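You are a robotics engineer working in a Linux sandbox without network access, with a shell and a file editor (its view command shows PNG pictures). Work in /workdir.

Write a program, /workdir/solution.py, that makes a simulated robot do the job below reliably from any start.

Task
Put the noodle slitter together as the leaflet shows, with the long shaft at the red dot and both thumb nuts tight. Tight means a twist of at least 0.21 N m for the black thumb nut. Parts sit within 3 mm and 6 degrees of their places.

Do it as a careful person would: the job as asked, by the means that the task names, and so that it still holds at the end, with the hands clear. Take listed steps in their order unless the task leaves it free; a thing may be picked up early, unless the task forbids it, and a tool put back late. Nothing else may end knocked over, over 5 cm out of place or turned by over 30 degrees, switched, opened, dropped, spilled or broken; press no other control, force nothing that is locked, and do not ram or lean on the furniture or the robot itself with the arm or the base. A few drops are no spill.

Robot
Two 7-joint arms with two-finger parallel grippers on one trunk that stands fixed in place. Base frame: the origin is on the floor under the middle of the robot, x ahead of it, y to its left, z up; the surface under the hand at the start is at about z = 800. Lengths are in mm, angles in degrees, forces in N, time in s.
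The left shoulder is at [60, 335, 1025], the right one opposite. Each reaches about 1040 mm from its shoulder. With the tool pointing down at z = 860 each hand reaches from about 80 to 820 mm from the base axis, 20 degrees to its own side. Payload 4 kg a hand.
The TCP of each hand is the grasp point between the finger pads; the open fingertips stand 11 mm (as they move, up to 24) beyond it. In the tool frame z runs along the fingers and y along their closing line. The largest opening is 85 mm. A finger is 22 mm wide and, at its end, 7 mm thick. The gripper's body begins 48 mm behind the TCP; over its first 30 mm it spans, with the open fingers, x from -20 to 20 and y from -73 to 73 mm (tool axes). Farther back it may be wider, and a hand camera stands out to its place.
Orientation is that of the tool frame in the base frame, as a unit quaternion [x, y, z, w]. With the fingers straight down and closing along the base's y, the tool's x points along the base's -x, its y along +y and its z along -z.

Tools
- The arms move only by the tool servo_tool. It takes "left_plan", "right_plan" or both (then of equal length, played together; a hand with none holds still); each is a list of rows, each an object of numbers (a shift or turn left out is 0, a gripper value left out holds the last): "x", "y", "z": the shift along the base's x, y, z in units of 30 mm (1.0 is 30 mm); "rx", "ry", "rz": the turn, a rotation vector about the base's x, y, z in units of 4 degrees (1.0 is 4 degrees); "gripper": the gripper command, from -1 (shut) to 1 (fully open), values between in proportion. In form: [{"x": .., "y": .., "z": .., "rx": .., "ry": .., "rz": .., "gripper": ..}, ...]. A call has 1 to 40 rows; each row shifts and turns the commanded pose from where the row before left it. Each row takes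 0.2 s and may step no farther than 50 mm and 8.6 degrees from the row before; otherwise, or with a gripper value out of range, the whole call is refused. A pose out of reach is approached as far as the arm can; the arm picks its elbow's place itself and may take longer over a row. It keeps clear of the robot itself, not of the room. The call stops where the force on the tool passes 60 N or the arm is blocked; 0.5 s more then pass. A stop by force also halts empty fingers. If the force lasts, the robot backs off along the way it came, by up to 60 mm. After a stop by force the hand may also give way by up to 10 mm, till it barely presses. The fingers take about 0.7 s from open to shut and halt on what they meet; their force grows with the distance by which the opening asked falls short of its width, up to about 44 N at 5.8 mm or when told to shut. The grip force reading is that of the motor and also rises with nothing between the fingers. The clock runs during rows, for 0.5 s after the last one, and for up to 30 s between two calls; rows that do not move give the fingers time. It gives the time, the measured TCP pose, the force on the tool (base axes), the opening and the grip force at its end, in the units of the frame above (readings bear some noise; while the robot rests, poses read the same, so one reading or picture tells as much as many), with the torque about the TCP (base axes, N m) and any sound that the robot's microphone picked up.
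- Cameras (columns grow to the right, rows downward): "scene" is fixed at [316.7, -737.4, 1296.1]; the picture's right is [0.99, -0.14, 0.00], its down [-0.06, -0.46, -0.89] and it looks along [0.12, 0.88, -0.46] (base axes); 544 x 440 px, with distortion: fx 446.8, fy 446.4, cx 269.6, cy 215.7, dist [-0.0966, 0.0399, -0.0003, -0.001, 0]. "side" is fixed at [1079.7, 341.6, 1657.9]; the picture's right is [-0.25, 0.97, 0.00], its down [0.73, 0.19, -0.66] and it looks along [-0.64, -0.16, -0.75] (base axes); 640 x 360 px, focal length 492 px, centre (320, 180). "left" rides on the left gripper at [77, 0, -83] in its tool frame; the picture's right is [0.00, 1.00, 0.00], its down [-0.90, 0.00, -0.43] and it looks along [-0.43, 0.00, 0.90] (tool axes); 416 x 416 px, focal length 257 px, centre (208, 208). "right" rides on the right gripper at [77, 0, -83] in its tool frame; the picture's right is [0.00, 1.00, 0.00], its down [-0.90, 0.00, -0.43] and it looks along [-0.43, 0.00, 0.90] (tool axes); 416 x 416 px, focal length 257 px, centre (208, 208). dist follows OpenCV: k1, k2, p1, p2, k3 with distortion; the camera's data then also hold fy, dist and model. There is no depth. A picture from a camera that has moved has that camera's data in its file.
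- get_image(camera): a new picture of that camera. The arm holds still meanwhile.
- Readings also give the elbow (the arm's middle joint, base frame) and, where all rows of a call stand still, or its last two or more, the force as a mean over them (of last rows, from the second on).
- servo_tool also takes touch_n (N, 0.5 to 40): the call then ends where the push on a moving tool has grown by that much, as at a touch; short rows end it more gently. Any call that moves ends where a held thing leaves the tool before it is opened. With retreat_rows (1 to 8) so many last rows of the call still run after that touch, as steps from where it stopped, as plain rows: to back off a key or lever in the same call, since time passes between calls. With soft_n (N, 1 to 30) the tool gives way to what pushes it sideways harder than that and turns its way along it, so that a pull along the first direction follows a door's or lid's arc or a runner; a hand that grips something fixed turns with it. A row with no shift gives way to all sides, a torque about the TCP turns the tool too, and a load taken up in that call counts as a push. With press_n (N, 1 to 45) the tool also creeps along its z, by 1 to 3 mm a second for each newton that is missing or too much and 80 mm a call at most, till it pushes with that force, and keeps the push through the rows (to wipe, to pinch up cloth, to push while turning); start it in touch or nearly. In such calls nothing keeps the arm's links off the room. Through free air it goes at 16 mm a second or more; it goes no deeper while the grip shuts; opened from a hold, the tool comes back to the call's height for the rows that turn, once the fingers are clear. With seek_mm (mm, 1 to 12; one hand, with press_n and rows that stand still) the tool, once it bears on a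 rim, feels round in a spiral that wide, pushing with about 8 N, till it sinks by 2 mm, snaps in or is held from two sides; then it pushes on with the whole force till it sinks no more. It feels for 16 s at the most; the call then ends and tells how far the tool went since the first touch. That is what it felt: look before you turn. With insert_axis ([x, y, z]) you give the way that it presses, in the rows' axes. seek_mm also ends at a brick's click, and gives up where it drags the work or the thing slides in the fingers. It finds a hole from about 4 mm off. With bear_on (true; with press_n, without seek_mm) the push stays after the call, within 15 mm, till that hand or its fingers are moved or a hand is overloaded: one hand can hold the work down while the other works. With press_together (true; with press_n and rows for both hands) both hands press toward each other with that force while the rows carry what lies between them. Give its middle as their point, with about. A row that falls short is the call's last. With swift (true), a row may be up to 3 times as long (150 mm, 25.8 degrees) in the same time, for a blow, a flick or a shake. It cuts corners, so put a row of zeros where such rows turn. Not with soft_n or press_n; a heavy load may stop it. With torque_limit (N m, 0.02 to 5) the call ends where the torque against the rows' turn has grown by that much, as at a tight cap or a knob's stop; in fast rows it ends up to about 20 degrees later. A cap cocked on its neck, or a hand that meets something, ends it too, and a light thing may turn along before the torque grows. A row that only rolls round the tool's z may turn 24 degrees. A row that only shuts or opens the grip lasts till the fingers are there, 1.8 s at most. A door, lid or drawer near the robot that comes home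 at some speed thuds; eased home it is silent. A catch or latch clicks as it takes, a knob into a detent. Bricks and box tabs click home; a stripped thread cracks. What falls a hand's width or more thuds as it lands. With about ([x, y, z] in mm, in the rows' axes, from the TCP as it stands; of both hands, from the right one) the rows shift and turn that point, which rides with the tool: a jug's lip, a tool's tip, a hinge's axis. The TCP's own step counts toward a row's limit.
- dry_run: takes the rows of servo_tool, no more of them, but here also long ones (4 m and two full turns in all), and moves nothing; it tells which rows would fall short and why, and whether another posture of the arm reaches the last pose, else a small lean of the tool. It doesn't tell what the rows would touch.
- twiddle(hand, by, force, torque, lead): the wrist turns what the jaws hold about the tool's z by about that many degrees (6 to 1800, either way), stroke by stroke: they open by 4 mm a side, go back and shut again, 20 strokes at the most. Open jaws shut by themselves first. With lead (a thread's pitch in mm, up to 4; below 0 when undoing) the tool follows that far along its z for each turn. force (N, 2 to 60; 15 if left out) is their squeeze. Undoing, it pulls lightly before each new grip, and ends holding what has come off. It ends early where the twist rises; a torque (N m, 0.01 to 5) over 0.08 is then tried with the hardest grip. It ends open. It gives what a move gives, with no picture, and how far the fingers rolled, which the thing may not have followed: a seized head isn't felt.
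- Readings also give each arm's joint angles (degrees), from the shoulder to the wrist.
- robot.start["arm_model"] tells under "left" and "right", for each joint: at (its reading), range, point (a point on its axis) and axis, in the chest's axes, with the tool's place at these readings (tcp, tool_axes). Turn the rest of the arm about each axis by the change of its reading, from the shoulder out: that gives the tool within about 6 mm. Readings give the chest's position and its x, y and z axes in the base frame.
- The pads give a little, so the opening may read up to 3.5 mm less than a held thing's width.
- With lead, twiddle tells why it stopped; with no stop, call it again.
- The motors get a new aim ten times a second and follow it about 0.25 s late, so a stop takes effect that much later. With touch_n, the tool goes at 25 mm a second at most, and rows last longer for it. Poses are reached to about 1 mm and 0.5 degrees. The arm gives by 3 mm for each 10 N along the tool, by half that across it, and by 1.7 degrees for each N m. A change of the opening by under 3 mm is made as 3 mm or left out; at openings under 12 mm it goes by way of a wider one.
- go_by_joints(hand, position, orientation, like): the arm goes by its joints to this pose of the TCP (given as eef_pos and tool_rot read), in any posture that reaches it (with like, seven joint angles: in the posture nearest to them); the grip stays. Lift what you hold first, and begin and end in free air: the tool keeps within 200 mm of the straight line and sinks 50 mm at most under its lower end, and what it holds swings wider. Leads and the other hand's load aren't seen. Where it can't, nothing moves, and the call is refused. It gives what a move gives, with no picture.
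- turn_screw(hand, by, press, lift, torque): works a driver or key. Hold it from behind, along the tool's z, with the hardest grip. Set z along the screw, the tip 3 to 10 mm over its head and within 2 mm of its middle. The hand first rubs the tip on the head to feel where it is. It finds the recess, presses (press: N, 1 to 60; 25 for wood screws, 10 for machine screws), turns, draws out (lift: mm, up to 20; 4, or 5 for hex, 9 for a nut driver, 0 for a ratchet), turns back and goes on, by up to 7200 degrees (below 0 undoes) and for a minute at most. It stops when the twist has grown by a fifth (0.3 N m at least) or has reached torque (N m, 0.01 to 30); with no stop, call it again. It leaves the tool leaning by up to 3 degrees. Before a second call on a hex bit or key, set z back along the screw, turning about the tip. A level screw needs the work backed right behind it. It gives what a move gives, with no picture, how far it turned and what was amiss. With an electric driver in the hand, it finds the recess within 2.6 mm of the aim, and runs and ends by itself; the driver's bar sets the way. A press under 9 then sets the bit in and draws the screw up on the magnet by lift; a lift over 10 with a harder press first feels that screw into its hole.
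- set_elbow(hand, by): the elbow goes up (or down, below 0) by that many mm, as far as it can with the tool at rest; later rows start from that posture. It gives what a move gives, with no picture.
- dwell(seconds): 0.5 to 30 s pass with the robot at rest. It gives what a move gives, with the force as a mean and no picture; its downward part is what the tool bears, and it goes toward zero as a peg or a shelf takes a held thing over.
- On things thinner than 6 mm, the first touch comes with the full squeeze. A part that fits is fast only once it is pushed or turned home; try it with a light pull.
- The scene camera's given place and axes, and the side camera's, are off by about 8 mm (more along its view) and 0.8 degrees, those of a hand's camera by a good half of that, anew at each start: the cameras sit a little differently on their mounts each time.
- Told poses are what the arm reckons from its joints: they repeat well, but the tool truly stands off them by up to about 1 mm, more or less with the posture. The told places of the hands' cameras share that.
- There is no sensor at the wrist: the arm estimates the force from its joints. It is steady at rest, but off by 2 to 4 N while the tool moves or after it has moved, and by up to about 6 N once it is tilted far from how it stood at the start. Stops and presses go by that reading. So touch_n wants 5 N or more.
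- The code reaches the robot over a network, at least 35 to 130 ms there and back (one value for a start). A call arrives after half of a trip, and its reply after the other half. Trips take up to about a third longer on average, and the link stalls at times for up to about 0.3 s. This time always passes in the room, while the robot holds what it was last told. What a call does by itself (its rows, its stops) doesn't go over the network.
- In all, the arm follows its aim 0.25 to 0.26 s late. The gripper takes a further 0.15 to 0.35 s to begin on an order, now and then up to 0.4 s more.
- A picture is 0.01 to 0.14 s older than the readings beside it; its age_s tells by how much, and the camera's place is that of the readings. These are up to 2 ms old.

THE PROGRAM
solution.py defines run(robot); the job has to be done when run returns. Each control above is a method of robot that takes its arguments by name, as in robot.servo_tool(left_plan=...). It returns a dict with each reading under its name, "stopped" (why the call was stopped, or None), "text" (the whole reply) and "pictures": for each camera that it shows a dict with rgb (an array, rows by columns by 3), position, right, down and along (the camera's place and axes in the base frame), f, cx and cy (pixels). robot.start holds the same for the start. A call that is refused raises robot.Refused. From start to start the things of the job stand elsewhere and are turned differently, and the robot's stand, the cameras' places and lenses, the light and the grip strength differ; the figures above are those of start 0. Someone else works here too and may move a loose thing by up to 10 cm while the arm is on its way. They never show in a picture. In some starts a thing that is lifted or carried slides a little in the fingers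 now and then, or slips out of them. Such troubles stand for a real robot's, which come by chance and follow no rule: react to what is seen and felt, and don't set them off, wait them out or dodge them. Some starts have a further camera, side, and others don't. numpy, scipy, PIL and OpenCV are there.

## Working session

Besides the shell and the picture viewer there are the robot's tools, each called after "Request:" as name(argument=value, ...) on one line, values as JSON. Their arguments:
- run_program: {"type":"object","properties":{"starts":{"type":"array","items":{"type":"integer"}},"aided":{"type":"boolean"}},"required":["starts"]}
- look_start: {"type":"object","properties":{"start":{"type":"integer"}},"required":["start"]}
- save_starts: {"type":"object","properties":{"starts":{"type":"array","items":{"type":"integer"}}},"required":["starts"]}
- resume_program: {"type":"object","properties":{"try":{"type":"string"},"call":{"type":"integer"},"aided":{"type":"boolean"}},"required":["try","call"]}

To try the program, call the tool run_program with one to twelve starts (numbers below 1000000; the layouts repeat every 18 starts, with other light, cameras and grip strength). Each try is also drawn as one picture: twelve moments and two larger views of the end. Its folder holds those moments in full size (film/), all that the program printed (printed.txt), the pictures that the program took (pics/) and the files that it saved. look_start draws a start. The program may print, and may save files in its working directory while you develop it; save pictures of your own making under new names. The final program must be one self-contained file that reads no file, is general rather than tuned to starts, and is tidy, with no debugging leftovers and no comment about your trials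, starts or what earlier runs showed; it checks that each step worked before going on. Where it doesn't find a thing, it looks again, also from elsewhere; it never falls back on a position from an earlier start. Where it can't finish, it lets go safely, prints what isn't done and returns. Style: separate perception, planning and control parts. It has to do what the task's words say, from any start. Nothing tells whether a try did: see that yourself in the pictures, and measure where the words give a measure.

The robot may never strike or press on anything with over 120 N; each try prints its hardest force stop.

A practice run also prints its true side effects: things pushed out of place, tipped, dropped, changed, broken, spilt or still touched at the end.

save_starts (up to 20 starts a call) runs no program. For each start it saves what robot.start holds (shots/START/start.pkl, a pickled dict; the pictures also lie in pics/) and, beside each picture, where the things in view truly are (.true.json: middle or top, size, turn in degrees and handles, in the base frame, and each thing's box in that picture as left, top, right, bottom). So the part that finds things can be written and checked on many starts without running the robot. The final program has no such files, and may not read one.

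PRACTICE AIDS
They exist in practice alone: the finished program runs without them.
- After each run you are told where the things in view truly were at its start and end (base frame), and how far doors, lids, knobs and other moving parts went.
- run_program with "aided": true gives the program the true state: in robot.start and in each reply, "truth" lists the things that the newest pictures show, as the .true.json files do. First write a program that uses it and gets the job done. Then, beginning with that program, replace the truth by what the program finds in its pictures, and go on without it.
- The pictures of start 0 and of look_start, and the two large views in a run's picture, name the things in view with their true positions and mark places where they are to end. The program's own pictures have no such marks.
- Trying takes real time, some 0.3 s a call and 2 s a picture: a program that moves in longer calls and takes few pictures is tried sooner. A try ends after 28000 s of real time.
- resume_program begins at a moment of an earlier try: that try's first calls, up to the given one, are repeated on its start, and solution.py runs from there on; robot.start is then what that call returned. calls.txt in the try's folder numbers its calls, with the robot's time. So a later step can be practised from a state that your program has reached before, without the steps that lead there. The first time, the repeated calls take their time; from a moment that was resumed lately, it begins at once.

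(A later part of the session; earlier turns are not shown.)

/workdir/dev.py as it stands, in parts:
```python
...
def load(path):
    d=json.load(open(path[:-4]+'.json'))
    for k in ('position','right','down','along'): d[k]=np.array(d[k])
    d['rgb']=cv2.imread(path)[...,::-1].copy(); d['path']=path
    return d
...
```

```bash
cd /workdir && cat runs/008*3/printed.txt | head -230 | cut -c1-190
```

```text
  #1 go_by_joints {'hand': 'right'} pos [330.0, -480.1, 1120.1] F [1.5, -0.6, 0.5] T [0.08, 0.23, 0.17] w 85.2 stop=None
  #2 go_by_joints {'hand': 'left'} pos [330.1, 520.5, 1120.1] F [0.2, 0.1, -0.2] T [-0.13, -0.16, 0.03] w 85.2 stop=None
  stock table 795.2 (array([429.49,  90.69, 795.16]), 77.8) 20 built 0
  #38 servo_tool {'touch_n': 6} pos [315.4, 440.3, 824.6] F [0.0, -0.2, 2.0] T [-0.09, 0.05, -0.1] w 19.6 stop=stopped in row 15 (left hand): the force on the tool changed by as much as was 
  stock table 800.5 (array([429.33,  91.37, 800.49]), 77.7) 20 built 0
== call 39 t=105.8 step 0 short shaft
  fit#41 refit_loose rack m=0.52 pos [488.46 515.6  800.49] d [-1.01 -0.41  0.  ] yaw -86.3 (-0.3) tilt 0.0
  fit#41 refit_loose short shaft m=0.46 pos [484.06 575.17 806.58] d [ 0.02 -0.26  0.05] yaw -86.3 (-0.0) tilt 0.2
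  #43 servo_tool {'touch_n': 8.0} pos [483.5, 574.9, 910.0] F [0.8, 0.7, 0.9] T [-0.03, 0.31, -0.06] w 29.6 stop=None
  #44 grip 0 -> 12.0 pos [484.6 575.1 910. ] F [0.5 0.3 1.4]
  fit#47 inspect_load short shaft m=0.73 pos [428.94  75.44 844.69] d [ 1.27  1.95 -0.09] yaw 96.3 (+0.0) tilt 1.6
  fit#47 refit_frame frame m=0.56 pos [429.96  91.47 800.49] d [0.64 0.1  0.  ] yaw 77.8 (+0.1) tilt 0.0
  #51 line_up in 3: err [0.06 0.34 0.27] yaw -0.29 lean -1.2
  #52 servo_tool {'touch_n': 8.0} pos [425.1, 72.4, 930.1] F [0.6, 0.5, 1.5] T [-0.1, 0.21, 0.07] w 12.0 stop=stopped in row 5 (left hand): the force on the tool changed by as much as was as
  #53 servo_tool {'press_n': 10, 'seek_mm': 4} pos [428.1, 74.8, 918.0] F [-0.8, 0.9, 0.4] T [-0.07, 0.03, 0.04] w 12.0 stop=stopped in row 3 (left hand): it sank and bears again, or is held
     TEXT left joints allow a turn about the tool's z of: [170.0, -300.0] | the left tool went since the first touch: [2.9, 2.2, -12.0] | stopped in row 3 (left hand): it sank and bears agai
  #54 grip 28 -> 27.6 pos [428.1  74.8 918. ] F [-0.5  0.5  0.3]
  fit#57 refit_frame frame m=0.64 pos [430.23  92.21 800.49] d [0.27 0.74 0.  ] yaw 77.9 (+0.1) tilt 0.0
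  fit#57 check_part short shaft m=0.82 pos [426.77  73.31 812.89] d [0.74 0.65 0.4 ] yaw 77.9 (-0.0) tilt 0.3
== call 57 t=155.2 step 1 long shaft
  fit#59 refit_loose rack m=0.37 pos [488.41 516.12 800.49] d [-0.05  0.53  0.  ] yaw -86.0 (+0.3) tilt 0.0
  fit#59 refit_loose long shaft m=0.60 pos [486.65 524.92 806.49] d [-0.24 -0.47 -0.01] yaw -85.9 (+0.0) tilt 0.5
  #61 servo_tool {'touch_n': 8.0} pos [486.7, 525.5, 923.5] F [1.3, 0.6, 1.6] T [0.02, 0.18, -0.02] w 29.6 stop=None
  #62 grip 0 -> 12.0 pos [486.6 525.5 923.5] F [1.2 0.7 0.9]
  fit#65 inspect_load long shaft m=0.69 pos [433.11 114.13 844.1 ] d [0.01 0.81 0.21] yaw 142.5 (+0.0) tilt 0.8
  fit#65 refit_frame frame m=0.66 pos [429.9   92.2  800.49] d [-0.33 -0.01  0.  ] yaw 77.6 (-0.3) tilt 0.0
  #69 line_up in 3: err [ 0.29  0.03 -0.09] yaw -0.05 lean -1.3
  #70 servo_tool {'touch_n': 8.0} pos [434.4, 112.7, 943.4] F [0.3, 1.7, 1.0] T [-0.22, 0.12, 0.04] w 12.0 stop=stopped in row 4 (left hand): the force on the tool changed by as much as was 
  #71 servo_tool {'press_n': 10, 'seek_mm': 4} pos [436.9, 113.2, 931.2] F [-0.3, 2.1, 0.9] T [-0.35, 0.08, -0.03] w 12.0 stop=stopped in row 3 (left hand): it sank and bears again, or is he
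     TEXT left joints allow a turn about the tool's z of: [160.0, -310.0] | the left tool went since the first touch: [2.6, 0.4, -12.3] | stopped in row 3 (left hand): it sank and bears agai
  #72 grip 28 -> 28.1 pos [436.9 113.2 931.3] F [0.4 1.7 0.6]
  fit#75 refit_frame frame m=0.64 pos [429.8   91.73 800.49] d [-0.1  -0.47  0.  ] yaw 77.4 (-0.2) tilt 0.0
  fit#75 check_part long shaft m=0.60 pos [434.98 113.11 812.92] d [0.83 1.86 0.43] yaw 76.8 (-0.6) tilt 0.7
== call 75 t=190.3 step 2 ring
  fit#77 refit_loose ring m=0.46 pos [386.97 380.77 800.49] d [0.08 0.16 0.  ] yaw -0.0 (-0.0) tilt 0.0
  #79 servo_tool {'touch_n': 8.0} pos [387.3, 380.1, 824.7] F [1.4, 0.5, 1.8] T [-0.16, 0.22, -0.06] w 64.3 stop=None
  #80 grip 0 -> 46.0 pos [387.4 380.  824.9] F [1.3 0.1 2.1]
  fit#83 inspect_load ring m=0.65 pos [432.12 101.66 959.47] d [-0.53  0.2  -0.91] yaw -72.0 (+0.0) tilt 0.8
  fit#83 refit_frame frame m=0.63 pos [429.43  92.41 800.49] d [-0.37  0.67  0.  ] yaw 77.5 (+0.1) tilt 0.0
  #85 line_up in 1: err [-0.02 -0.29  0.1 ] yaw 0.30 lean 0.6
  #86 servo_tool {'touch_n': 8.0} pos [425.9, 71.6, 877.8] F [0.9, 1.4, -0.1] T [-0.25, 0.1, 0.07] w 46.0 stop=None
  #87 grip 62 -> 62.4 pos [425.9  71.6 878. ] F [1.  1.3 1.2]
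  fit#90 refit_frame frame m=0.61 pos [430.03  92.37 800.49] d [ 0.6  -0.04  0.  ] yaw 77.9 (+0.3) tilt 0.0
  fit#90 check_part ring m=0.70 pos [426.    73.24 822.3 ] d [ 0.18  0.43 -2.18] yaw 77.9 (+0.0) tilt 0.3
== call 90 t=215.9 step 3 spacer
  fit#92 refit_loose spacer m=0.78 pos [319.94 114.43 800.49] d [-0.68  1.62  0.  ] yaw 0.0 (-0.0) tilt 0.0
  #94 servo_tool {'touch_n': 8.0} pos [320.3, 114.6, 826.7] F [0.1, 1.3, 2.5] T [-0.16, 0.01, -0.02] w 50.4 stop=None
  #95 grip 0 -> 30.8 pos [320.3 114.7 827. ] F [0.1 1.4 3. ]
  fit#98 inspect_load spacer m=0.77 pos [440.65 142.71 959.22] d [ 0.59  1.32 -0.97] yaw -41.9 (-0.0) tilt 0.1
  fit#98 refit_frame frame m=0.71 pos [429.62  92.01 800.49] d [-0.41 -0.36  0.  ] yaw 77.8 (-0.1) tilt 0.0
  #102 line_up in 3: err [ 0.34  0.24 -1.07] yaw 0.21 lean 0.1
  #103 servo_tool {'touch_n': 8.0} pos [433.3, 110.3, 899.2] F [0.4, 0.0, 2.1] T [0.07, 0.05, 0.01] w 30.8 stop=None
  #104 grip 47 -> 47.2 pos [433.5 110.3 899.2] F [0.3 0.1 2.3]
  fit#107 refit_frame frame m=0.62 pos [429.65  91.6  800.49] d [ 0.02 -0.41  0.  ] yaw 77.4 (-0.3) tilt 0.0
  fit#107 check_part spacer m=0.78 pos [434.2  111.51 824.7 ] d [0.2  0.39 0.21] yaw 77.4 (+0.0) tilt 0.2
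== call 107 t=240.7 step 4 ring
  fit#110 refit_loose ring m=0.53 pos [606.82 326.25 800.49] d [-0.    0.77  0.  ] yaw -0.0 (-0.0) tilt 0.0
  #112 servo_tool {'touch_n': 8.0} pos [605.7, 326.4, 824.8] F [1.1, 1.1, 1.0] T [-0.25, 0.17, -0.04] w 64.0 stop=None
  #113 grip 0 -> 46.0 pos [606.1 325.8 825.5] F [ 0.7  0.7 -0.2]
  fit#117 inspect_load ring m=0.62 pos [440.09 142.2  959.94] d [ 0.16  0.71 -0.35] yaw 108.0 (+0.0) tilt 0.9
  fit#117 refit_frame frame m=0.69 pos [429.68  91.94 800.49] d [0.04 0.34 0.  ] yaw 77.7 (+0.3) tilt 0.0
  #119 line_up in 1: err [ 0.08  0.   -0.03] yaw -0.29 lean 0.9
  #120 servo_tool {'touch_n': 8.0} pos [433.5, 110.1, 898.0] F [1.7, -0.1, 0.4] T [-0.02, 0.24, -0.14] w 46.0 stop=None
  #121 grip 62 -> 62.4 pos [433.5 110.2 898.2] F [ 1.6 -0.1  2. ]
  fit#124 refit_frame frame m=0.62 pos [429.78  91.6  800.49] d [ 0.1  -0.33  0.  ] yaw 77.4 (-0.3) tilt 0.0
  fit#124 check_part ring m=0.74 pos [434.3  111.74 836.39] d [ 0.15  0.62 -0.1 ] yaw 77.4 (+0.0) tilt 0.4
== call 124 t=277.7 step 5 spacer
  fit#126 refit_loose spacer m=0.76 pos [438.35 267.89 800.49] d [-1.19  0.55  0.  ] yaw 0.0 (-0.0) tilt 0.0
  #128 servo_tool {'touch_n': 8.0} pos [438.0, 268.0, 826.0] F [0.1, 1.1, 1.2] T [-0.2, 0.09, 0.07] w 50.4 stop=None
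  #129 grip 0 -> 31.6 pos [438.2 268.1 826.6] F [0.6 0.4 0.9]
  fit#132 inspect_load spacer m=0.75 pos [432.65 102.35 959.32] d [ 0.47  1.53 -1.07] yaw -87.6 (+0.0) tilt 0.6
  fit#132 refit_frame frame m=0.59 pos [429.51  92.33 800.49] d [-0.26  0.73  0.  ] yaw 77.5 (+0.1) tilt 0.0
  #134 line_up in 1: err [-0.31 -0.29  0.44] yaw 0.15 lean 0.5
  #135 servo_tool {'touch_n': 8.0} pos [425.0, 71.2, 878.0] F [1.4, 0.1, 1.3] T [-0.03, 0.27, 0.05] w 31.6 stop=None
  #136 grip 48 -> 47.6 pos [425.   71.2 878. ] F [ 1.4 -0.1  1.4]
  fit#139 refit_frame frame m=0.59 pos [430.09  92.5  800.49] d [0.58 0.17 0.  ] yaw 77.9 (+0.4) tilt 0.0
  fit#139 check_part spacer m=0.74 pos [425.5   71.9  838.26] d [-0.39 -1.05  1.77] yaw 77.9 (-0.0) tilt 0.2
== call 139 t=303.5 step 6 ring
  fit#141 refit_loose ring m=0.55 pos [579.06 403.42 800.49] d [-0.76 -0.24  0.  ] yaw 0.0 (+0.0) tilt 0.0
  #143 servo_tool {'touch_n': 8.0} pos [578.6, 402.9, 825.8] F [1.6, 1.0, 1.6] T [-0.15, 0.2, -0.06] w 64.3 stop=None
  #144 grip 0 -> 45.2 pos [578.7 402.9 826. ] F [1.9 0.9 1.4]
  fit#147 inspect_load ring m=0.63 pos [432.14 104.05 960.21] d [ 0.17  1.29 -0.68] yaw -102.3 (-0.0) tilt 1.1
  fit#147 refit_frame frame m=0.57 pos [429.69  92.31 800.49] d [-0.4  -0.19  0.  ] yaw 77.8 (-0.1) tilt 0.0
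  #157 line_up in 9: err [0.41 0.43 0.54] yaw 0.43 lean 0.7
  #158 servo_tool {'touch_n': 8.0} pos [425.0, 72.0, 878.6] F [1.7, -0.1, -0.4] T [-0.16, 0.16, 0.05] w 45.2 stop=None
  #159 grip 61 -> 61.6 pos [425.5  71.7 879.1] F [0.  0.2 0.8]
  fit#162 refit_frame frame m=0.59 pos [430.18  92.22 800.49] d [ 0.48 -0.1   0.  ] yaw 77.9 (+0.1) tilt 0.0
  fit#162 check_part ring m=0.66 pos [425.77  72.89 847.68] d [-0.23  0.24 -0.81] yaw 78.0 (+0.0) tilt 0.3
== call 162 t=338.3 step 7 spacer
  fit#164 refit_loose spacer m=0.78 pos [265.21   6.5  800.49] d [-0.69  0.56  0.  ] yaw -0.0 (+0.0) tilt 0.0
  #166 servo_tool {'touch_n': 8.0} pos [265.8, 6.0, 827.6] F [2.4, 0.9, 1.6] T [-0.11, 0.4, -0.02] w 50.4 stop=None
  #167 grip 0 -> 31.6 pos [265.8   6.2 827.5] F [2.5 0.9 1.9]
  fit#170 inspect_load spacer m=0.78 pos [441.12 142.97 959.42] d [ 0.27  1.14 -1.07] yaw -42.2 (+0.0) tilt 0.7
  fit#170 refit_frame frame m=0.69 pos [429.59  91.88 800.49] d [-0.59 -0.33  0.  ] yaw 77.7 (-0.3) tilt 0.0
  #180 line_up in 9: err [-0.55  0.53  0.13] yaw -0.01 lean 0.1
  #181 servo_tool {'touch_n': 8.0} pos [433.7, 110.1, 898.5] F [0.6, -0.2, 1.9] T [-0.01, 0.11, -0.08] w 31.6 stop=None
  #182 grip 48 -> 47.6 pos [433.6 110.1 898.7] F [ 0.7 -0.4  1.8]
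  fit#185 refit_frame frame m=0.63 pos [429.67  91.86 800.49] d [ 0.08 -0.03  0.  ] yaw 77.4 (-0.3) tilt 0.0
  fit#185 check_part spacer m=0.71 pos [434.14 111.23 851.72] d [ 0.09 -0.14  3.23] yaw 77.4 (+0.0) tilt 0.4
== call 185 t=369.1 step 8 ring
  fit#187 refit_loose ring m=0.61 pos [399.75 524.66 800.49] d [-0.77 -0.44  0.  ] yaw 0.0 (-0.0) tilt 0.0
  #189 servo_tool {'touch_n': 8.0} pos [399.7, 524.3, 824.6] F [0.7, 1.8, 0.3] T [-0.39, 0.04, 0.15] w 64.3 stop=None
  #190 grip 0 -> 46.0 pos [399.7 524.2 824.8] F [0.8 1.4 0.1]
  fit#193 inspect_load ring m=0.66 pos [441.08 140.73 959.85] d [-0.15  0.29 -0.74] yaw -132.0 (-0.0) tilt 1.6
  fit#193 refit_frame frame m=0.70 pos [429.51  91.79 800.49] d [-0.16 -0.06  0.  ] yaw 77.6 (+0.3) tilt 0.0
  #195 line_up in 1: err [ 0.12 -0.12 -0.53] yaw 0.01 lean 1.4
  #196 servo_tool {'touch_n': 8.0} pos [434.4, 110.9, 898.7] F [1.4, 1.6, 0.5] T [-0.19, 0.1, 0.0] w 46.0 stop=None
  #197 grip 62 -> 62.0 pos [434.4 110.9 898.7] F [1.6 1.3 1.8]
  fit#200 refit_frame frame m=0.63 pos [429.48  91.82 800.49] d [-0.03  0.03  0.  ] yaw 77.4 (-0.3) tilt 0.0
  fit#200 check_part ring m=0.69 pos [433.52 111.58 861.38] d [-0.33  0.24  0.89] yaw 77.4 (+0.0) tilt 0.2
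== call 200 t=397.6 step 9 spacer
  fit#202 refit_loose spacer m=0.77 pos [ 442.48 -120.19  800.49] d [-0.34  0.82  0.  ] yaw 0.0 (-0.0) tilt 0.0
  #204 servo_tool {'touch_n': 8.0} pos [443.3, -120.2, 826.2] F [1.5, 1.4, 2.6] T [-0.22, 0.16, -0.05] w 50.0 stop=None
  #205 grip 0 -> 31.6 pos [ 443.1 -119.9  826.4] F [1.8 0.6 1.5]
  fit#208 inspect_load spacer m=0.77 pos [432.56 103.74 959.38] d [ 0.57  1.68 -0.9 ] yaw -57.9 (-0.0) tilt 0.3
  fit#208 refit_frame frame m=0.56 pos [429.42  92.23 800.49] d [-0.07  0.41  0.  ] yaw 77.5 (+0.1) tilt 0.0
  #210 line_up in 1: err [-0.22 -0.53 -0.09] yaw -0.09 lean 0.6
  #211 servo_tool {'touch_n': 8.0} pos [424.9, 70.3, 889.0] F [1.6, 0.5, 1.5] T [0.04, 0.21, 0.03] w 31.6 stop=stopped in row 14 (left hand): the force on the tool changed by as much as was 
  #212 grip 48 -> 47.6 pos [424.9  70.3 889. ] F [1.4 0.4 0.9]
  fit#215 refit_frame frame m=0.58 pos [430.17  92.64 800.49] d [0.76 0.41 0.  ] yaw 77.8 (+0.3) tilt 0.0
  fit#215 check_part spacer m=0.71 pos [425.72  71.79 862.98] d [-0.23 -1.3   2.5 ] yaw 77.8 (-0.0) tilt 0.1
== call 215 t=421.8 step 10 ring
  fit#217 refit_loose ring m=0.57 pos [243.79 605.92 800.49] d [-0.74 -1.03  0.  ] yaw 0.0 (+0.0) tilt 0.0
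  #219 servo_tool {'touch_n': 8.0} pos [243.3, 605.9, 824.5] F [2.4, 1.3, 1.8] T [-0.17, 0.31, 0.02] w 64.3 stop=None
  #220 grip 0 -> 45.2 pos [243.3 605.9 824.7] F [2.3 1.5 1.3]
  fit#223 inspect_load ring m=0.61 pos [432.61 101.53 958.98] d [ 0.2   0.27 -0.6 ] yaw -162.6 (-0.0) tilt 1.0
  fit#223 refit_frame frame m=0.59 pos [429.51  92.65 800.49] d [-0.66  0.01  0.  ] yaw 77.6 (-0.2) tilt 0.0
  #225 line_up in 1: err [ 0.42  0.03 -0.1 ] yaw 0.04 lean 0.9
  #226 servo_tool {'touch_n': 8.0} pos [425.1, 73.2, 899.9] F [0.2, 0.5, 2.2] T [-0.1, 0.05, -0.02] w 45.2 stop=stopped in row 11 (left hand): the force on the tool changed by as much as was
  #227 grip 61 -> 61.6 pos [425.1  73.2 899.9] F [0.3 0.6 1.9]
  fit#230 refit_frame frame m=0.59 pos [430.03  92.45 800.49] d [ 0.52 -0.2   0.  ] yaw 77.8 (+0.2) tilt 0.0
  fit#230 check_part ring m=0.73 pos [425.82  73.73 872.08] d [ 0.02  0.82 -0.41] yaw 77.8 (-0.0) tilt 1.3
== call 230 t=451.9 step 11 spacer
  fit#232 refit_loose spacer m=0.77 pos [ 478.18 -198.3   800.49] d [-0.97  0.77  0.  ] yaw 0.0 (+0.0) tilt 0.0
  #234 servo_tool {'touch_n': 8.0} pos [478.5, -198.6, 827.1] F [1.0, -0.6, 1.4] T [0.0, 0.21, 0.09] w 50.4 stop=None
  #235 grip 0 -> 32.0 pos [ 478.6 -198.6  827.6] F [ 1.  -0.6  1.5]
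  fit#238 inspect_load spacer m=0.77 pos [440.73 142.35 959.46] d [ 0.24  0.99 -0.93] yaw -57.5 (+0.0) tilt 0.2
  fit#238 refit_frame frame m=0.68 pos [429.58  91.95 800.49] d [-0.46 -0.5   0.  ] yaw 77.7 (-0.1) tilt 0.0
  #240 line_up in 1: err [0.38 0.27 0.18] yaw -0.33 lean 0.7
  #241 servo_tool {'touch_n': 8.0} pos [434.2, 109.3, 913.5] F [0.5, 2.3, 0.9] T [-0.17, 0.07, -0.01] w 32.0 stop=stopped in row 14 (left hand): the force on the tool changed by as much as w
  #242 grip 48 -> 48.8 pos [434.2 109.3 913.5] F [0.8 1.8 0.6]
  fit#245 refit_frame frame m=0.64 pos [429.38  91.57 800.49] d [-0.2  -0.38  0.  ] yaw 77.4 (-0.3) tilt 0.0
  fit#245 check_part spacer m=0.72 pos [433.99 110.26 875.48] d [ 0.26 -0.83  2.99] yaw 77.4 (-0.0) tilt 0.2
== call 245 t=475.5 step 12 gear
  fit#247 refit_loose gear m=0.43 pos [583.15  99.61 800.49] d [-0.27  0.89  0.  ] yaw 0.8 (-0.6) tilt 0.0
  #249 servo_tool {'touch_n': 8.0} pos [583.3, 100.2, 824.9] F [1.7, 0.0, 1.2] T [-0.04, 0.15, 0.06] w 62.4 stop=None
  #250 grip 0 -> 44.4 pos [583.4 100.2 825.4] F [1.6 0.1 1.2]
  fit#253 inspect_load gear m=0.45 pos [432.11 102.   960.41] d [0.21 0.54 0.12] yaw -41.8 (-0.7) tilt 2.2
  fit#253 refit_frame frame m=0.55 pos [429.45  91.55 800.49] d [ 0.07 -0.02  0.  ] yaw 77.2 (-0.2) tilt 0.0
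  #255 line_up in 1: err [ 0.37  0.39 -0.46] yaw 0.11 lean 1.8
  #256 servo_tool {'touch_n': 8.0} pos [425.3, 71.3, 912.5] F [0.2, 1.8, 1.1] T [-0.12, -0.11, -0.03] w 44.4 stop=stopped in row 9 (left hand): the force on the tool changed by as much as wa
  #257 grip 60 -> 60.0 pos [425.3  71.2 912.5] F [0.2 1.3 0. ]
  fit#260 refit_frame frame m=0.59 pos [430.01  92.4  800.49] d [0.56 0.85 0.  ] yaw 77.9 (+0.7) tilt 0.0
  fit#260 check_part gear m=0.44 pos [426.17  73.3  885.39] d [0.36 0.45 0.91] yaw 77.6 (-0.3) tilt 0.2
== call 260 t=498.3 step 13 gear
  fit#262 refit_loose gear m=0.45 pos [ 369.46 -160.74  800.49] d [-0.33  1.64  0.  ] yaw -1.5 (-0.6) tilt 0.0
  #264 servo_tool {'touch_n': 8.0} pos [369.4, -160.5, 825.9] F [3.0, 0.1, 0.6] T [0.01, 0.42, -0.08] w 62.0 stop=None
  #265 grip 0 -> 44.0 pos [ 369.3 -160.5  826.2] F [2.8 0.2 0.7]
  fit#268 inspect_load gear m=0.47 pos [440.74 141.89 960.4 ] d [ 0.08  0.21 -0.09] yaw -48.3 (-0.3) tilt 2.0
  fit#268 refit_frame frame m=0.69 pos [429.57  91.92 800.49] d [-0.44 -0.48  0.  ] yaw 77.7 (-0.1) tilt 0.0
  #270 line_up in 1: err [ 0.38 -0.04 -0.48] yaw -0.18 lean 1.9
  #271 servo_tool {'touch_n': 8.0} pos [434.3, 110.3, 913.5] F [0.5, 1.1, 1.8] T [-0.18, 0.12, 0.04] w 44.0 stop=stopped in row 13 (left hand): the force on the tool changed by as much as wa
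  #272 grip 60 -> 60.4 pos [434.  111.2 913.7] F [ 0.7 -0.1  1.2]
  fit#275 refit_frame frame m=0.65 pos [429.43  91.75 800.49] d [-0.14 -0.18  0.  ] yaw 77.3 (-0.4) tilt 0.0
  fit#275 check_part gear m=0.42 pos [434.26 111.89 885.11] d [0.44 0.64 0.63] yaw 77.6 (+0.3) tilt 0.1
== call 275 t=522.0 step 14 plate
  fit#277 refit_loose plate m=0.66 pos [580.34 -45.32 802.49] d [ 0.95 -0.94  0.  ] yaw 87.6 (-0.2) tilt 0.0
  #279 servo_tool {'touch_n': 8.0} pos [579.7, -45.6, 826.8] F [0.9, 1.9, 0.0] T [-0.26, 0.07, 0.07] w 58.4 stop=None
  #280 grip 0 -> 39.6 pos [580.  -45.2 827.5] F [1.8 1.3 1.8]
END calls 281 t 531.5
```

```bash
cd /workdir && python3 -c "
import pickle
s=pickle.load(open('shots/0/start.pkl','rb'))
m=s['arm_model']['left']
print(m if not isinstance(m,dict) else {k:(v if k!='joints' else [(j['at'],j['range']) for j in v]) for k,v in m.items()})
"; ls runs/011_start3 runs/011_start3/pics | head -40; tail -5 runs/011_start3/calls.txt; cat runs/011_start3/printed.txt | cut -c1-260 | tail -62; cat shots/0/pics/000_scene.true.json | head -c 1500
```

```text
{'at': [1.59, 7.17, -18.12, 88.85, 2.21, 84.34, 160.21], 'range': [[-175.0, 175.0], [-126.0, 126.0], [-175.0, 175.0], [2.0, 145.0], [-175.0, 175.0], [-117.0, 117.0], [-175.0, 175.0]], 'point': [[60.0, 330.0, -128.4], [60.1, 335.4, 0.0], [86.6, 341.0, 208.7], [110.7, 334.3, 417.7], [303.7, 258.0, 397.4], [402.8, 222.2, 387.0], [402.7, 222.0, 219.5]], 'axis': [[0.0, 0.0, -1.0], [0.0277, 0.9996, 0.0], [0.1247, -0.0035, 0.9922], [0.3348, 0.9415, -0.0388], [0.9363, -0.337, -0.0987], [0.3386, 0.9409, -0.0004], [-0.0001, -0.0004, -1.0]], 'slides': [False, False, False, False, False, False, False], 'tcp': [402.7, 221.9, 77.5], 'tool_axes': [[-1.0, 0.0, 0.0001], [0.0, 1.0, -0.0004], [-0.0001, -0.0004, -1.0]]}
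runs/011_start3:
calls.txt
film
film.png
fits.pkl
looks.pkl
pics
printed.txt
solution.py
states.pkl

runs/011_start3/pics:
381_left.json
381_left.png
384_left.json
384_left.png
390_left.json
390_left.png
403_left.json
403_left.png
405_left.json
405_left.png
411_left.json
411_left.png
423_left.json
423_left.png
425_left.json
425_left.png
432_left.json
432_left.png
442_left.json
442_left.png
390 1074.8 s servo_tool
391 1076.2 s servo_tool
392 1077.3 s servo_tool
393 1082.2 s servo_tool
394 1082.3 s get_image
== call 340 t=None step 17 nut
  fit#342 refit_loose nut m=0.83 pos [322.96 185.09 800.49] d [-0.53  2.09  0.  ] yaw -0.0 (-0.0) tilt 0.0
  #344 servo_tool {'touch_n': 8.0} pos [322.9, 185.0, 829.6] F [1.6, 1.6, 1.1] T [-0.23, 0.16, 0.05] w 48.4 stop=
  #345 grip 0 -> 29.1 pos [323.  185.2 829.6] F [1.6 1.8 1.1]
  fit#348 inspect_load nut m=0.85 pos [453.23 194.79 960.13] d [ 0.17  0.84 -0.46] yaw -26.9 (+0.0) tilt 0.3
  fit#348 refit_frame frame m=0.64 pos [429.57  91.28 800.49] d [-0.35  0.14  0.  ] yaw 77.8 (+0.2) tilt 0.0
  tip#348 stud tip m=0.46 off [0.43 0.22 0.  ] yaw -0.0
stud 0.46025267819363413 [ 75.43   0.22 129.  ]
  #350 line_up in 1: err [-0.3  -0.16 -0.06] yaw 0.07 lean 0.1
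  #351 servo_tool {'touch_n': 6} pos [445.0, 162.5, 959.0] F [1.9, 1.2, 1.8] T [-0.23, 0.17, 0.16] w 29.1 stop=row 5 (left hand): TOUCH
  #352 servo_tool {'press_n': 8, 'seek_mm': 3} pos [445.3, 165.4, 949.0] F [2.4, 1.9, 0.8] T [-0.37, 0.46, 0.04] w 29.1 stop=row 3 (left hand): it sank and bears again, or is held from two sides; the commanded pose is now the measured one
     TEXT left joints allow a turn about the tool's z of: [160.0, -320.0] | the left tool went since the first touch: [0.2, 2.6, -9.6] | stopped in row 3 (left hand): it sank and bears again, or is held from two sides; the commanded pose is now the measured on
after seek [-2.23  0.28 10.06]
  #353 twiddle {'hand': 'left', 'by': 1800, 'force': 15, 'torque': 0.35, 'lead': 1.25} pos [445.1, 165.6, 945.8] F [1.0, 1.6, -1.9] T [-0.14, 0.11, 0.01] w 44.0 stop=
     TEXT fingers rolled: 860.0 | strokes: 6
  #354 twiddle {'hand': 'left', 'by': 1800, 'force': 15, 'torque': 0.35, 'lead': 1.25} pos [445.7, 165.4, 942.7] F [2.3, -0.6, -0.3] T [0.05, 0.33, -0.01] w 44.0 stop=
     TEXT fingers rolled: 720.0 | strokes: 5
  #355 twiddle {'hand': 'left', 'by': 1800, 'force': 15, 'torque': 0.35, 'lead': 1.25} pos [445.7, 165.3, 940.3] F [-0.6, -0.4, -0.6] T [0.08, -0.1, 0.08] w 44.0 stop=the twist at the wrist rose to the torque asked for
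     TEXT fingers rolled: 579.0 | strokes: 6 | stopped: the twist at the wrist rose to the torque asked for
  fit#358 refit_frame frame m=0.64 pos [430.16  91.04 800.49] d [ 0.6  -0.24  0.  ] yaw 78.0 (+0.1) tilt 0.0
  fit#358 check_part nut m=0.81 pos [445.72 165.22 912.11] d [-0.06  0.82 -0.37] yaw 78.0 (+0.0) tilt 0.4
== call 358 t=826.3 step 18 nut
  fit#360 refit_loose nut m=0.83 pos [305.37 298.85 800.49] d [-0.83  0.5   0.  ] yaw -0.0 (-0.0) tilt 0.0
  #362 servo_tool {'touch_n': 8.0} pos [306.1, 298.9, 828.7] F [1.5, 0.4, 0.4] T [-0.23, 0.26, 0.03] w 48.0 stop=
  #363 grip 0 -> 30.0 pos [306.1 299.  828.9] F [1.4 0.4 0.5]
  fit#366 inspect_load nut m=0.78 pos [421.22  48.22 959.33] d [ 0.12  0.29 -0.46] yaw -86.8 (+0.0) tilt 0.3
  fit#366 refit_frame frame m=0.68 pos [429.54  92.85 800.49] d [-0.62  1.81  0.  ] yaw 77.6 (-0.4) tilt 0.0
  tip#366 stud tip m=0.53 off [-0.94  0.11  0.  ] yaw 0.0
stud 0.5253810391620481 [-75.94   0.11 129.  ]
  #368 line_up in 1: err [0.47 0.31 0.25] yaw -0.18 lean 0.1
  #369 servo_tool {'touch_n': 6} pos [413.4, 17.9, 948.6] F [-0.5, 0.3, 1.2] T [0.0, -0.09, 0.17] w 30.0 stop=row 9 (left hand): TOUCH
  #370 twiddle {'hand': 'left', 'by': 1800, 'force': 15, 'torque': 0.35, 'lead': 1.25} pos [413.4, 18.7, 945.1] F [0.8, -0.7, -1.0] T [0.1, 0.18, 0.02] w 44.8 stop=
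     TEXT fingers rolled: 870.0 | strokes: 6
  #371 twiddle {'hand': 'left', 'by': 1800, 'force': 15, 'torque': 0.35, 'lead': 1.25} pos [413.9, 18.0, 942.2] F [-1.4, 0.1, -1.1] T [-0.04, -0.21, 0.06] w 44.8 stop=
     TEXT fingers rolled: 720.0 | strokes: 5
  #372 twiddle {'hand': 'left', 'by': 1800, 'force': 15, 'torque': 0.35, 'lead': 1.25} pos [413.7, 18.6, 940.7] F [0.4, 0.4, -1.7] T [-0.22, 0.07, -0.04] w 44.0 stop=the twist at the wrist rose to the torque asked for
     TEXT fingers rolled: 585.0 | strokes: 6 | stopped: the twist at the wrist rose to the torque asked for
  fit#375 refit_frame frame m=0.65 pos [429.9   92.71 800.49] d [ 0.35 -0.14  0.  ] yaw 77.7 (+0.1) tilt 0.0
  fit#375 check_part nut m=0.69 pos [413.67  18.23 912.25] d [-0.22 -1.21 -0.23] yaw 77.7 (+0.0) tilt 0.4
== call 375 t=1039.3 step 19 crank
  fit#377 refit_loose rack m=0.62 pos [488.83 515.64 800.49] d [ 0.42 -0.49  0.  ] yaw -85.9 (+0.0) tilt 0.0
  fit#377 refit_loose crank m=0.69 pos [492.19 463.61 827.06] d [ 0.35 -1.74  0.43] yaw -86.1 (+0.0) tilt 0.5
  #379 servo_tool {'touch_n': 8.0} pos [492.4, 463.8, 857.3] F [0.9, 0.7, 1.8] T [-0.09, 0.16, -0.03] w 40.4 stop=
  #380 grip 0 -> 22.0 pos [492.4 463.8 857.6] F [1.4 0.9 1. ]
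  fit#384 inspect_load crank m=0.79 pos [459.97  98.51 961.62] d [ 0.52 -0.25  0.96] yaw -12.7 (-0.4) tilt 0.6
  fit#384 refit_frame frame m=0.66 pos [429.83  91.54 800.49] d [-0.07 -1.17  0.  ] yaw 77.8 (+0.1) tilt 0.0
  tip#384 square tip m=0.74 off [-0.78  0.39  0.  ] yaw -38.3
  #386 line_up in 1: err [-0.43  0.4   0.64] yaw 0.30 lean -0.2
  #387 servo_tool {'touch_n': 6} pos [433.5, 110.6, 971.1] F [0.7, 0.6, 0.7] T [-0.05, 0.09, 0.0] w 22.0 stop=row 6 (left hand): TOUCH
  #388 servo_tool {'press_n': 8, 'seek_mm': 3} pos [434.8, 108.9, 951.2] F [0.9, 0.3, 3.2] T [-0.13, 0.08, 0.08] w 22.0 stop=row 3 (left hand): it sank and bears again, or is held from two sides; the commanded pose is now the measured one
     TEXT left joints allow a turn about the tool's z of: [40.0, -360.0] | the left tool went since the first touch: [1.4, -1.0, -20.1] | stopped in row 3 (left hand): it sank and bears again, or is held from two sides; the commanded pose is now the measured o
after seek [-2.82 -0.01 21.85]
  #389 servo_tool {'touch_n': 8.0} pos [434.7, 108.9, 951.2] F [0.8, 1.1, 2.2] T [-0.19, 0.05, 0.05] w 22.0 stop=row 3 (left hand): TOUCH
  #391 grip 38 -> 37.6 pos [435.  108.6 952.1] F [ 1.   0.4 -0.9]
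  fit#394 refit_frame frame m=0.66 pos [429.82  91.22 800.49] d [-0.01 -0.31  0.  ] yaw 77.7 (-0.1) tilt 0.0
  fit#394 check_part crank m=0.58 pos [434.9  111.35 921.98] d [ 0.82  0.59 -1.5 ] yaw -12.2 (+0.1) tilt 0.6
END calls 394 t 1082.2
{"time_s": 0.0, "things": [{"name": "slitter frame", "centre": [541.0, 163.0, 865.0], "size": [190.0, 90.0, 129.0], "yaw": -45.0, "tilt": 0, "foot_top_z": [800.0, 929.0], "box": [268, 164, 356, 241]}, {"name": "short shaft", "centre": [582.0, 546.0, 861.0], "size": [12.0, 12.0, 109.0], "yaw": -71.0, "tilt": 0, "foot_top_z": [806.0, 915.0], "box": [295, 128, 300, 157]}, {"name": "long shaft", "centre": [598.0, 498.0, 871.0], "size": [12.0, 12.0, 129.0], "yaw": -71.0, "tilt": 0, "foot_top_z": [806.0, 935.0], "box": [303, 127, 308, 163]}, {"name": "steel slitting ring", "centre": [489.0, 529.0, 806.0], "size": [46.0, 46.0, 12.0], "yaw": 142.0, "tilt": 0, "foot_top_z": [800.0, 812.0], "box": [261, 162, 276, 171]}, {"name": "blue spacer", "centre": [708.0, -89.0, 806.0], "size": [32.0, 32.0, 12.0], "yaw": 47.0, "tilt": 0, "foot_top_z": [800.0, 812.0], "box": [415, 268, 433, 283]}, {"name": "steel slitting ring", "centre": [368.0, 583.0, 806.0], "size": [46.0, 46.0, 12.0], "yaw": 44.0, "tilt": 0, "foot_top_z": [800.0, 812.0], "box": [221, 158, 235, 167]}, {"name": "blue spacer", "centre": [391.0, 139.0, 806.0], "size": [32.0, 32.0, 12.0], "yaw": 16.0, "tilt": 0, "foot_top_z": [800.0, 812.0], "box": [242, 224, 256, 235]}, {"name": "steel slitting ring", "centre": [313.0, 341.0, 806.0], "size": [46.0, 46.0, 12.0], "yaw": -176.0, "tilt": 0, "foot_top_z": [800.0, 812.0], "box": [204, 190, 221, 201]}, {"name": "blue spacer", "centre": [522.0, -183.0, 806.0], "size": [32.0, 32.0, 12.0], 
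```

```bash
cd /workdir && python3 -c "
import json,numpy as np
for s in range(18):
    T=json.load(open(f'shots/{s}/pics/000_scene.true.json'))['things']
    o=[]
    for t in T:
        n=t['name']
        if any(k in n for k in ('frame','rack','crank','plate')): o.append((n[:12],[round(x) for x in (t.get('middle') or t.get('top'))[:2]],round(t.get('turn_deg',t.get('turn',0)))))
    print(s,o)
" 2>&1 | cut -c1-220; cat x_torque.py; cat runs/012_start3/printed.txt | cut -c1-200 | tail -50
```

```text
Traceback (most recent call last):
  File "<string>", line 8, in <module>
    if any(k in n for k in ('frame','rack','crank','plate')): o.append((n[:12],[round(x) for x in (t.get('middle') or t.get('top'))[:2]],round(t.get('turn_deg',t.get('turn',0)))))
                                                                                                  ~~~~~~~~~~~~~~~~~~~~~~~~~~~~~~~~~^^^^
TypeError: 'NoneType' object is not subscriptable
def _assemble(self):
    arm, scene = self.arm, self.scene
    fr = scene.frame
    pose = Pose(fr.at((0, -85, 38)), fr.yaw + 90, 30)
    print("clear", clearance(pose, hand_boxes(85), scene.obstacles()), in_reach("left", pose))
    self.travel(arm, pose, 85); arm.look()
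    yaw = frame_yaw("left", fr)
    nut = scene.on_frame(self.steps[17])
    g = grasp_pose(nut, yaw + 60)
    self.travel(arm, g.raised(30), 46); arm.feel(g); arm.grip(0)
    for k in range(45):
        r = arm.read(arm.robot.servo_tool(left_plan=[{"rz": -0.25 if k < 12 else -0.75}, {}, {}]))
        print(k, round(arm.pose.yaw - g.yaw, 1), r["left_wrist_torque"], r["left_ft_force"], r["stopped"], [l for l in r["text"].split("\n") if "sound" in l.lower() or "heard" in l.lower()])
    print(r["text"])
    arm.grip(46); arm.go(g.raised(50)); arm.look()
Fitter.assemble = _assemble
19 -35.5 [-0.16, 0.14, 0.47] [-1.0, -2.4, 0.4] None []
20 -38.4 [-0.06, 0.32, 0.38] [-1.9, -1.4, 2.9] None []
21 -41.5 [-0.01, 0.09, 0.45] [-2.0, -1.7, -0.5] None []
22 -44.7 [0.03, 0.04, 0.34] [-1.9, -1.9, 0.5] None []
23 -47.5 [-0.1, 0.33, 0.23] [-2.7, -0.5, 1.9] None []
24 -51.1 [0.13, -0.04, 0.07] [-1.9, -2.1, -0.3] None []
25 -53.7 [0.09, 0.02, 0.17] [-2.7, -1.6, -0.4] None []
26 -56.4 [-0.04, 0.48, 0.29] [-2.6, -0.3, 1.7] None []
27 -59.1 [0.09, 0.32, 0.45] [-3.5, -1.2, 0.6] None []
28 -62.3 [-0.15, 0.0, 0.5] [-2.8, -2.0, -0.9] None []
29 -65.1 [-0.26, 0.17, 0.32] [-1.1, 2.5, -0.7] None []
30 -68.5 [-0.17, 0.08, 0.3] [-4.5, 0.9, 2.4] None []
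31 -71.5 [0.08, 0.37, 0.25] [-0.9, -1.1, -1.4] None []
32 -74.7 [-0.2, -0.02, 0.21] [-3.6, 1.0, 0.2] None []
33 -77.7 [0.01, 0.09, 0.14] [-0.8, 1.9, -0.2] None []
34 -81.0 [0.04, 0.2, 0.14] [-2.6, 0.4, 0.4] None []
35 -83.8 [-0.12, -0.34, 0.09] [-3.6, 0.2, 0.9] None []
36 -86.3 [-0.02, 0.14, 0.22] [0.6, 0.9, 0.5] None []
37 -89.2 [-0.15, -0.06, 0.66] [-1.0, 0.1, 0.9] None []
38 -92.3 [-0.06, -0.11, 0.53] [0.0, -1.1, -1.4] None []
39 -95.5 [-0.04, -0.11, 0.56] [-0.6, 0.8, 1.1] None []
40 -98.5 [-0.21, -0.05, 0.31] [2.9, -0.4, -0.3] None []
41 -101.7 [0.04, -0.08, 0.14] [1.1, -1.0, -1.2] None []
42 -104.6 [0.0, 0.09, 0.39] [-0.6, 1.2, 0.9] None []
43 -107.9 [-0.31, -0.2, 0.1] [0.3, -0.5, 0.3] None []
44 -110.7 [0.09, 0.17, 0.22] [0.3, 0.4, -0.1] None []
clock: 1104.7
left_eef_pos: [446.6, 165.9, 940.6]
left_tool_rot: [-0.233, 0.973, -0.001, 0.0]
left_ft_force: [0.3, 0.4, -0.1]
left_mean force: [0.06, 0.26, -0.54]
left_wrist_torque: [0.09, 0.17, 0.22]
left_gripper_width: 29.6
left_grip_force: 40.0
left_joint angles: [-7.8, 28.1, -44.5, 99.5, 22.1, 61.4, 109.1]
left_elbow: [251.1, 363.0, 1397.8]
right_eef_pos: [329.2, -479.6, 1120.3]
right_tool_rot: [1.0, -0.003, 0.0, -0.002]
right_ft_force: [0.5, 0.4, -1.0]
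right_mean force: [0.47, 0.4, -0.83]
right_wrist_torque: [-0.05, -0.01, 0.25]
right_gripper_width: 85.2
right_grip_force: 0.1
right_joint angles: [-60.6, 0.1, -30.8, 92.8, -0.2, 87.2, 29.5]
right_elbow: [52.9, -331.1, 1445.9]
left joints allow a turn about the tool's z of: [110.0, -360.0]
chest position: [-0.1, -0.1, 1024.9]
chest axes: [[1.0, 0.0, 0.0], [0.0, 1.0, 0.0], [0.0, 0.0, 1.0]]
  #426 grip 46 -> 46.4 pos [446.7 165.9 940.6] F [ 0.   0.7 -1.1]
END calls 428 t 1110.0
```

```bash
cd /workdir && python3 -c "
import json,numpy as np
for s in range(18):
    T=json.load(open(f'shots/{s}/pics/000_scene.true.json'))['things']
    o=[]
    for t in T:
        n=t['name']
        if any(k in n for k in ('frame','rack','crank','plate','leaflet')): o.append((n[-8:],[round(x) for x in t['centre'][:2]],round(t['yaw'])))
    print(s,*o)
print(sorted(set(t['name'] for t in T)))
print([t for t in T if 'nut' in t['name'] or 'crank' in t['name'] or 'rack' in t['name']])
" 2>&1 | cut -c1-900; mkdir -p old && cp -r src old/src_0635 && cp debug_tail.py old/
```

```text
0 ('er frame', [541, 163], -45) ('ng plate', [542, -47], 92)
1 ('er frame', [563, 165], 3) ('ng plate', [614, -318], 83)
2 ('er frame', [431, 238], -67) ('ng plate', [443, -68], 76)
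3 ('er frame', [429, 92], 78) ('ng plate', [580, -44], -92)
4 ('er frame', [503, 239], 8) ('ng plate', [571, -50], 176)
5 ('er frame', [444, 220], -175) ('ng plate', [558, 39], -105)
6 ('er frame', [547, 94], -30) ('ng plate', [493, -54], 9)
7 ('er frame', [485, 187], -94) ('ng plate', [673, -209], 36)
8 ('er frame', [524, 104], -145) ('ng plate', [562, -184], 12)
9 ('er frame', [427, 204], 89) ('ng plate', [492, 13], 155)
10 ('er frame', [488, 200], -92) ('ng plate', [458, -189], -63)
11 ('er frame', [550, 98], -86) ('ng plate', [537, -149], -9)
12 ('er frame', [661, 181], -110) ('ng plate', [637, -93], -20)
13 ('er frame', [441, 219], -98) ('ng plate', [630, -77], 82)
14 ('er frame', [462, 216], -10) ('ng plate', [535, -173], 85)
15 ('er frame', [616, 56], -1) ('ng plate', [697, -206], -108)
16 ('er frame', [452, 132], -92) ('ng plate', [564, -33], 99)
17 ('er frame', [522, 175], -89) ('ng plate', [553, -165], -170)
['bearing plate', 'blue spacer', 'long shaft', 'red gear', 'short shaft', 'slitter frame', 'steel slitting ring']
[]
```

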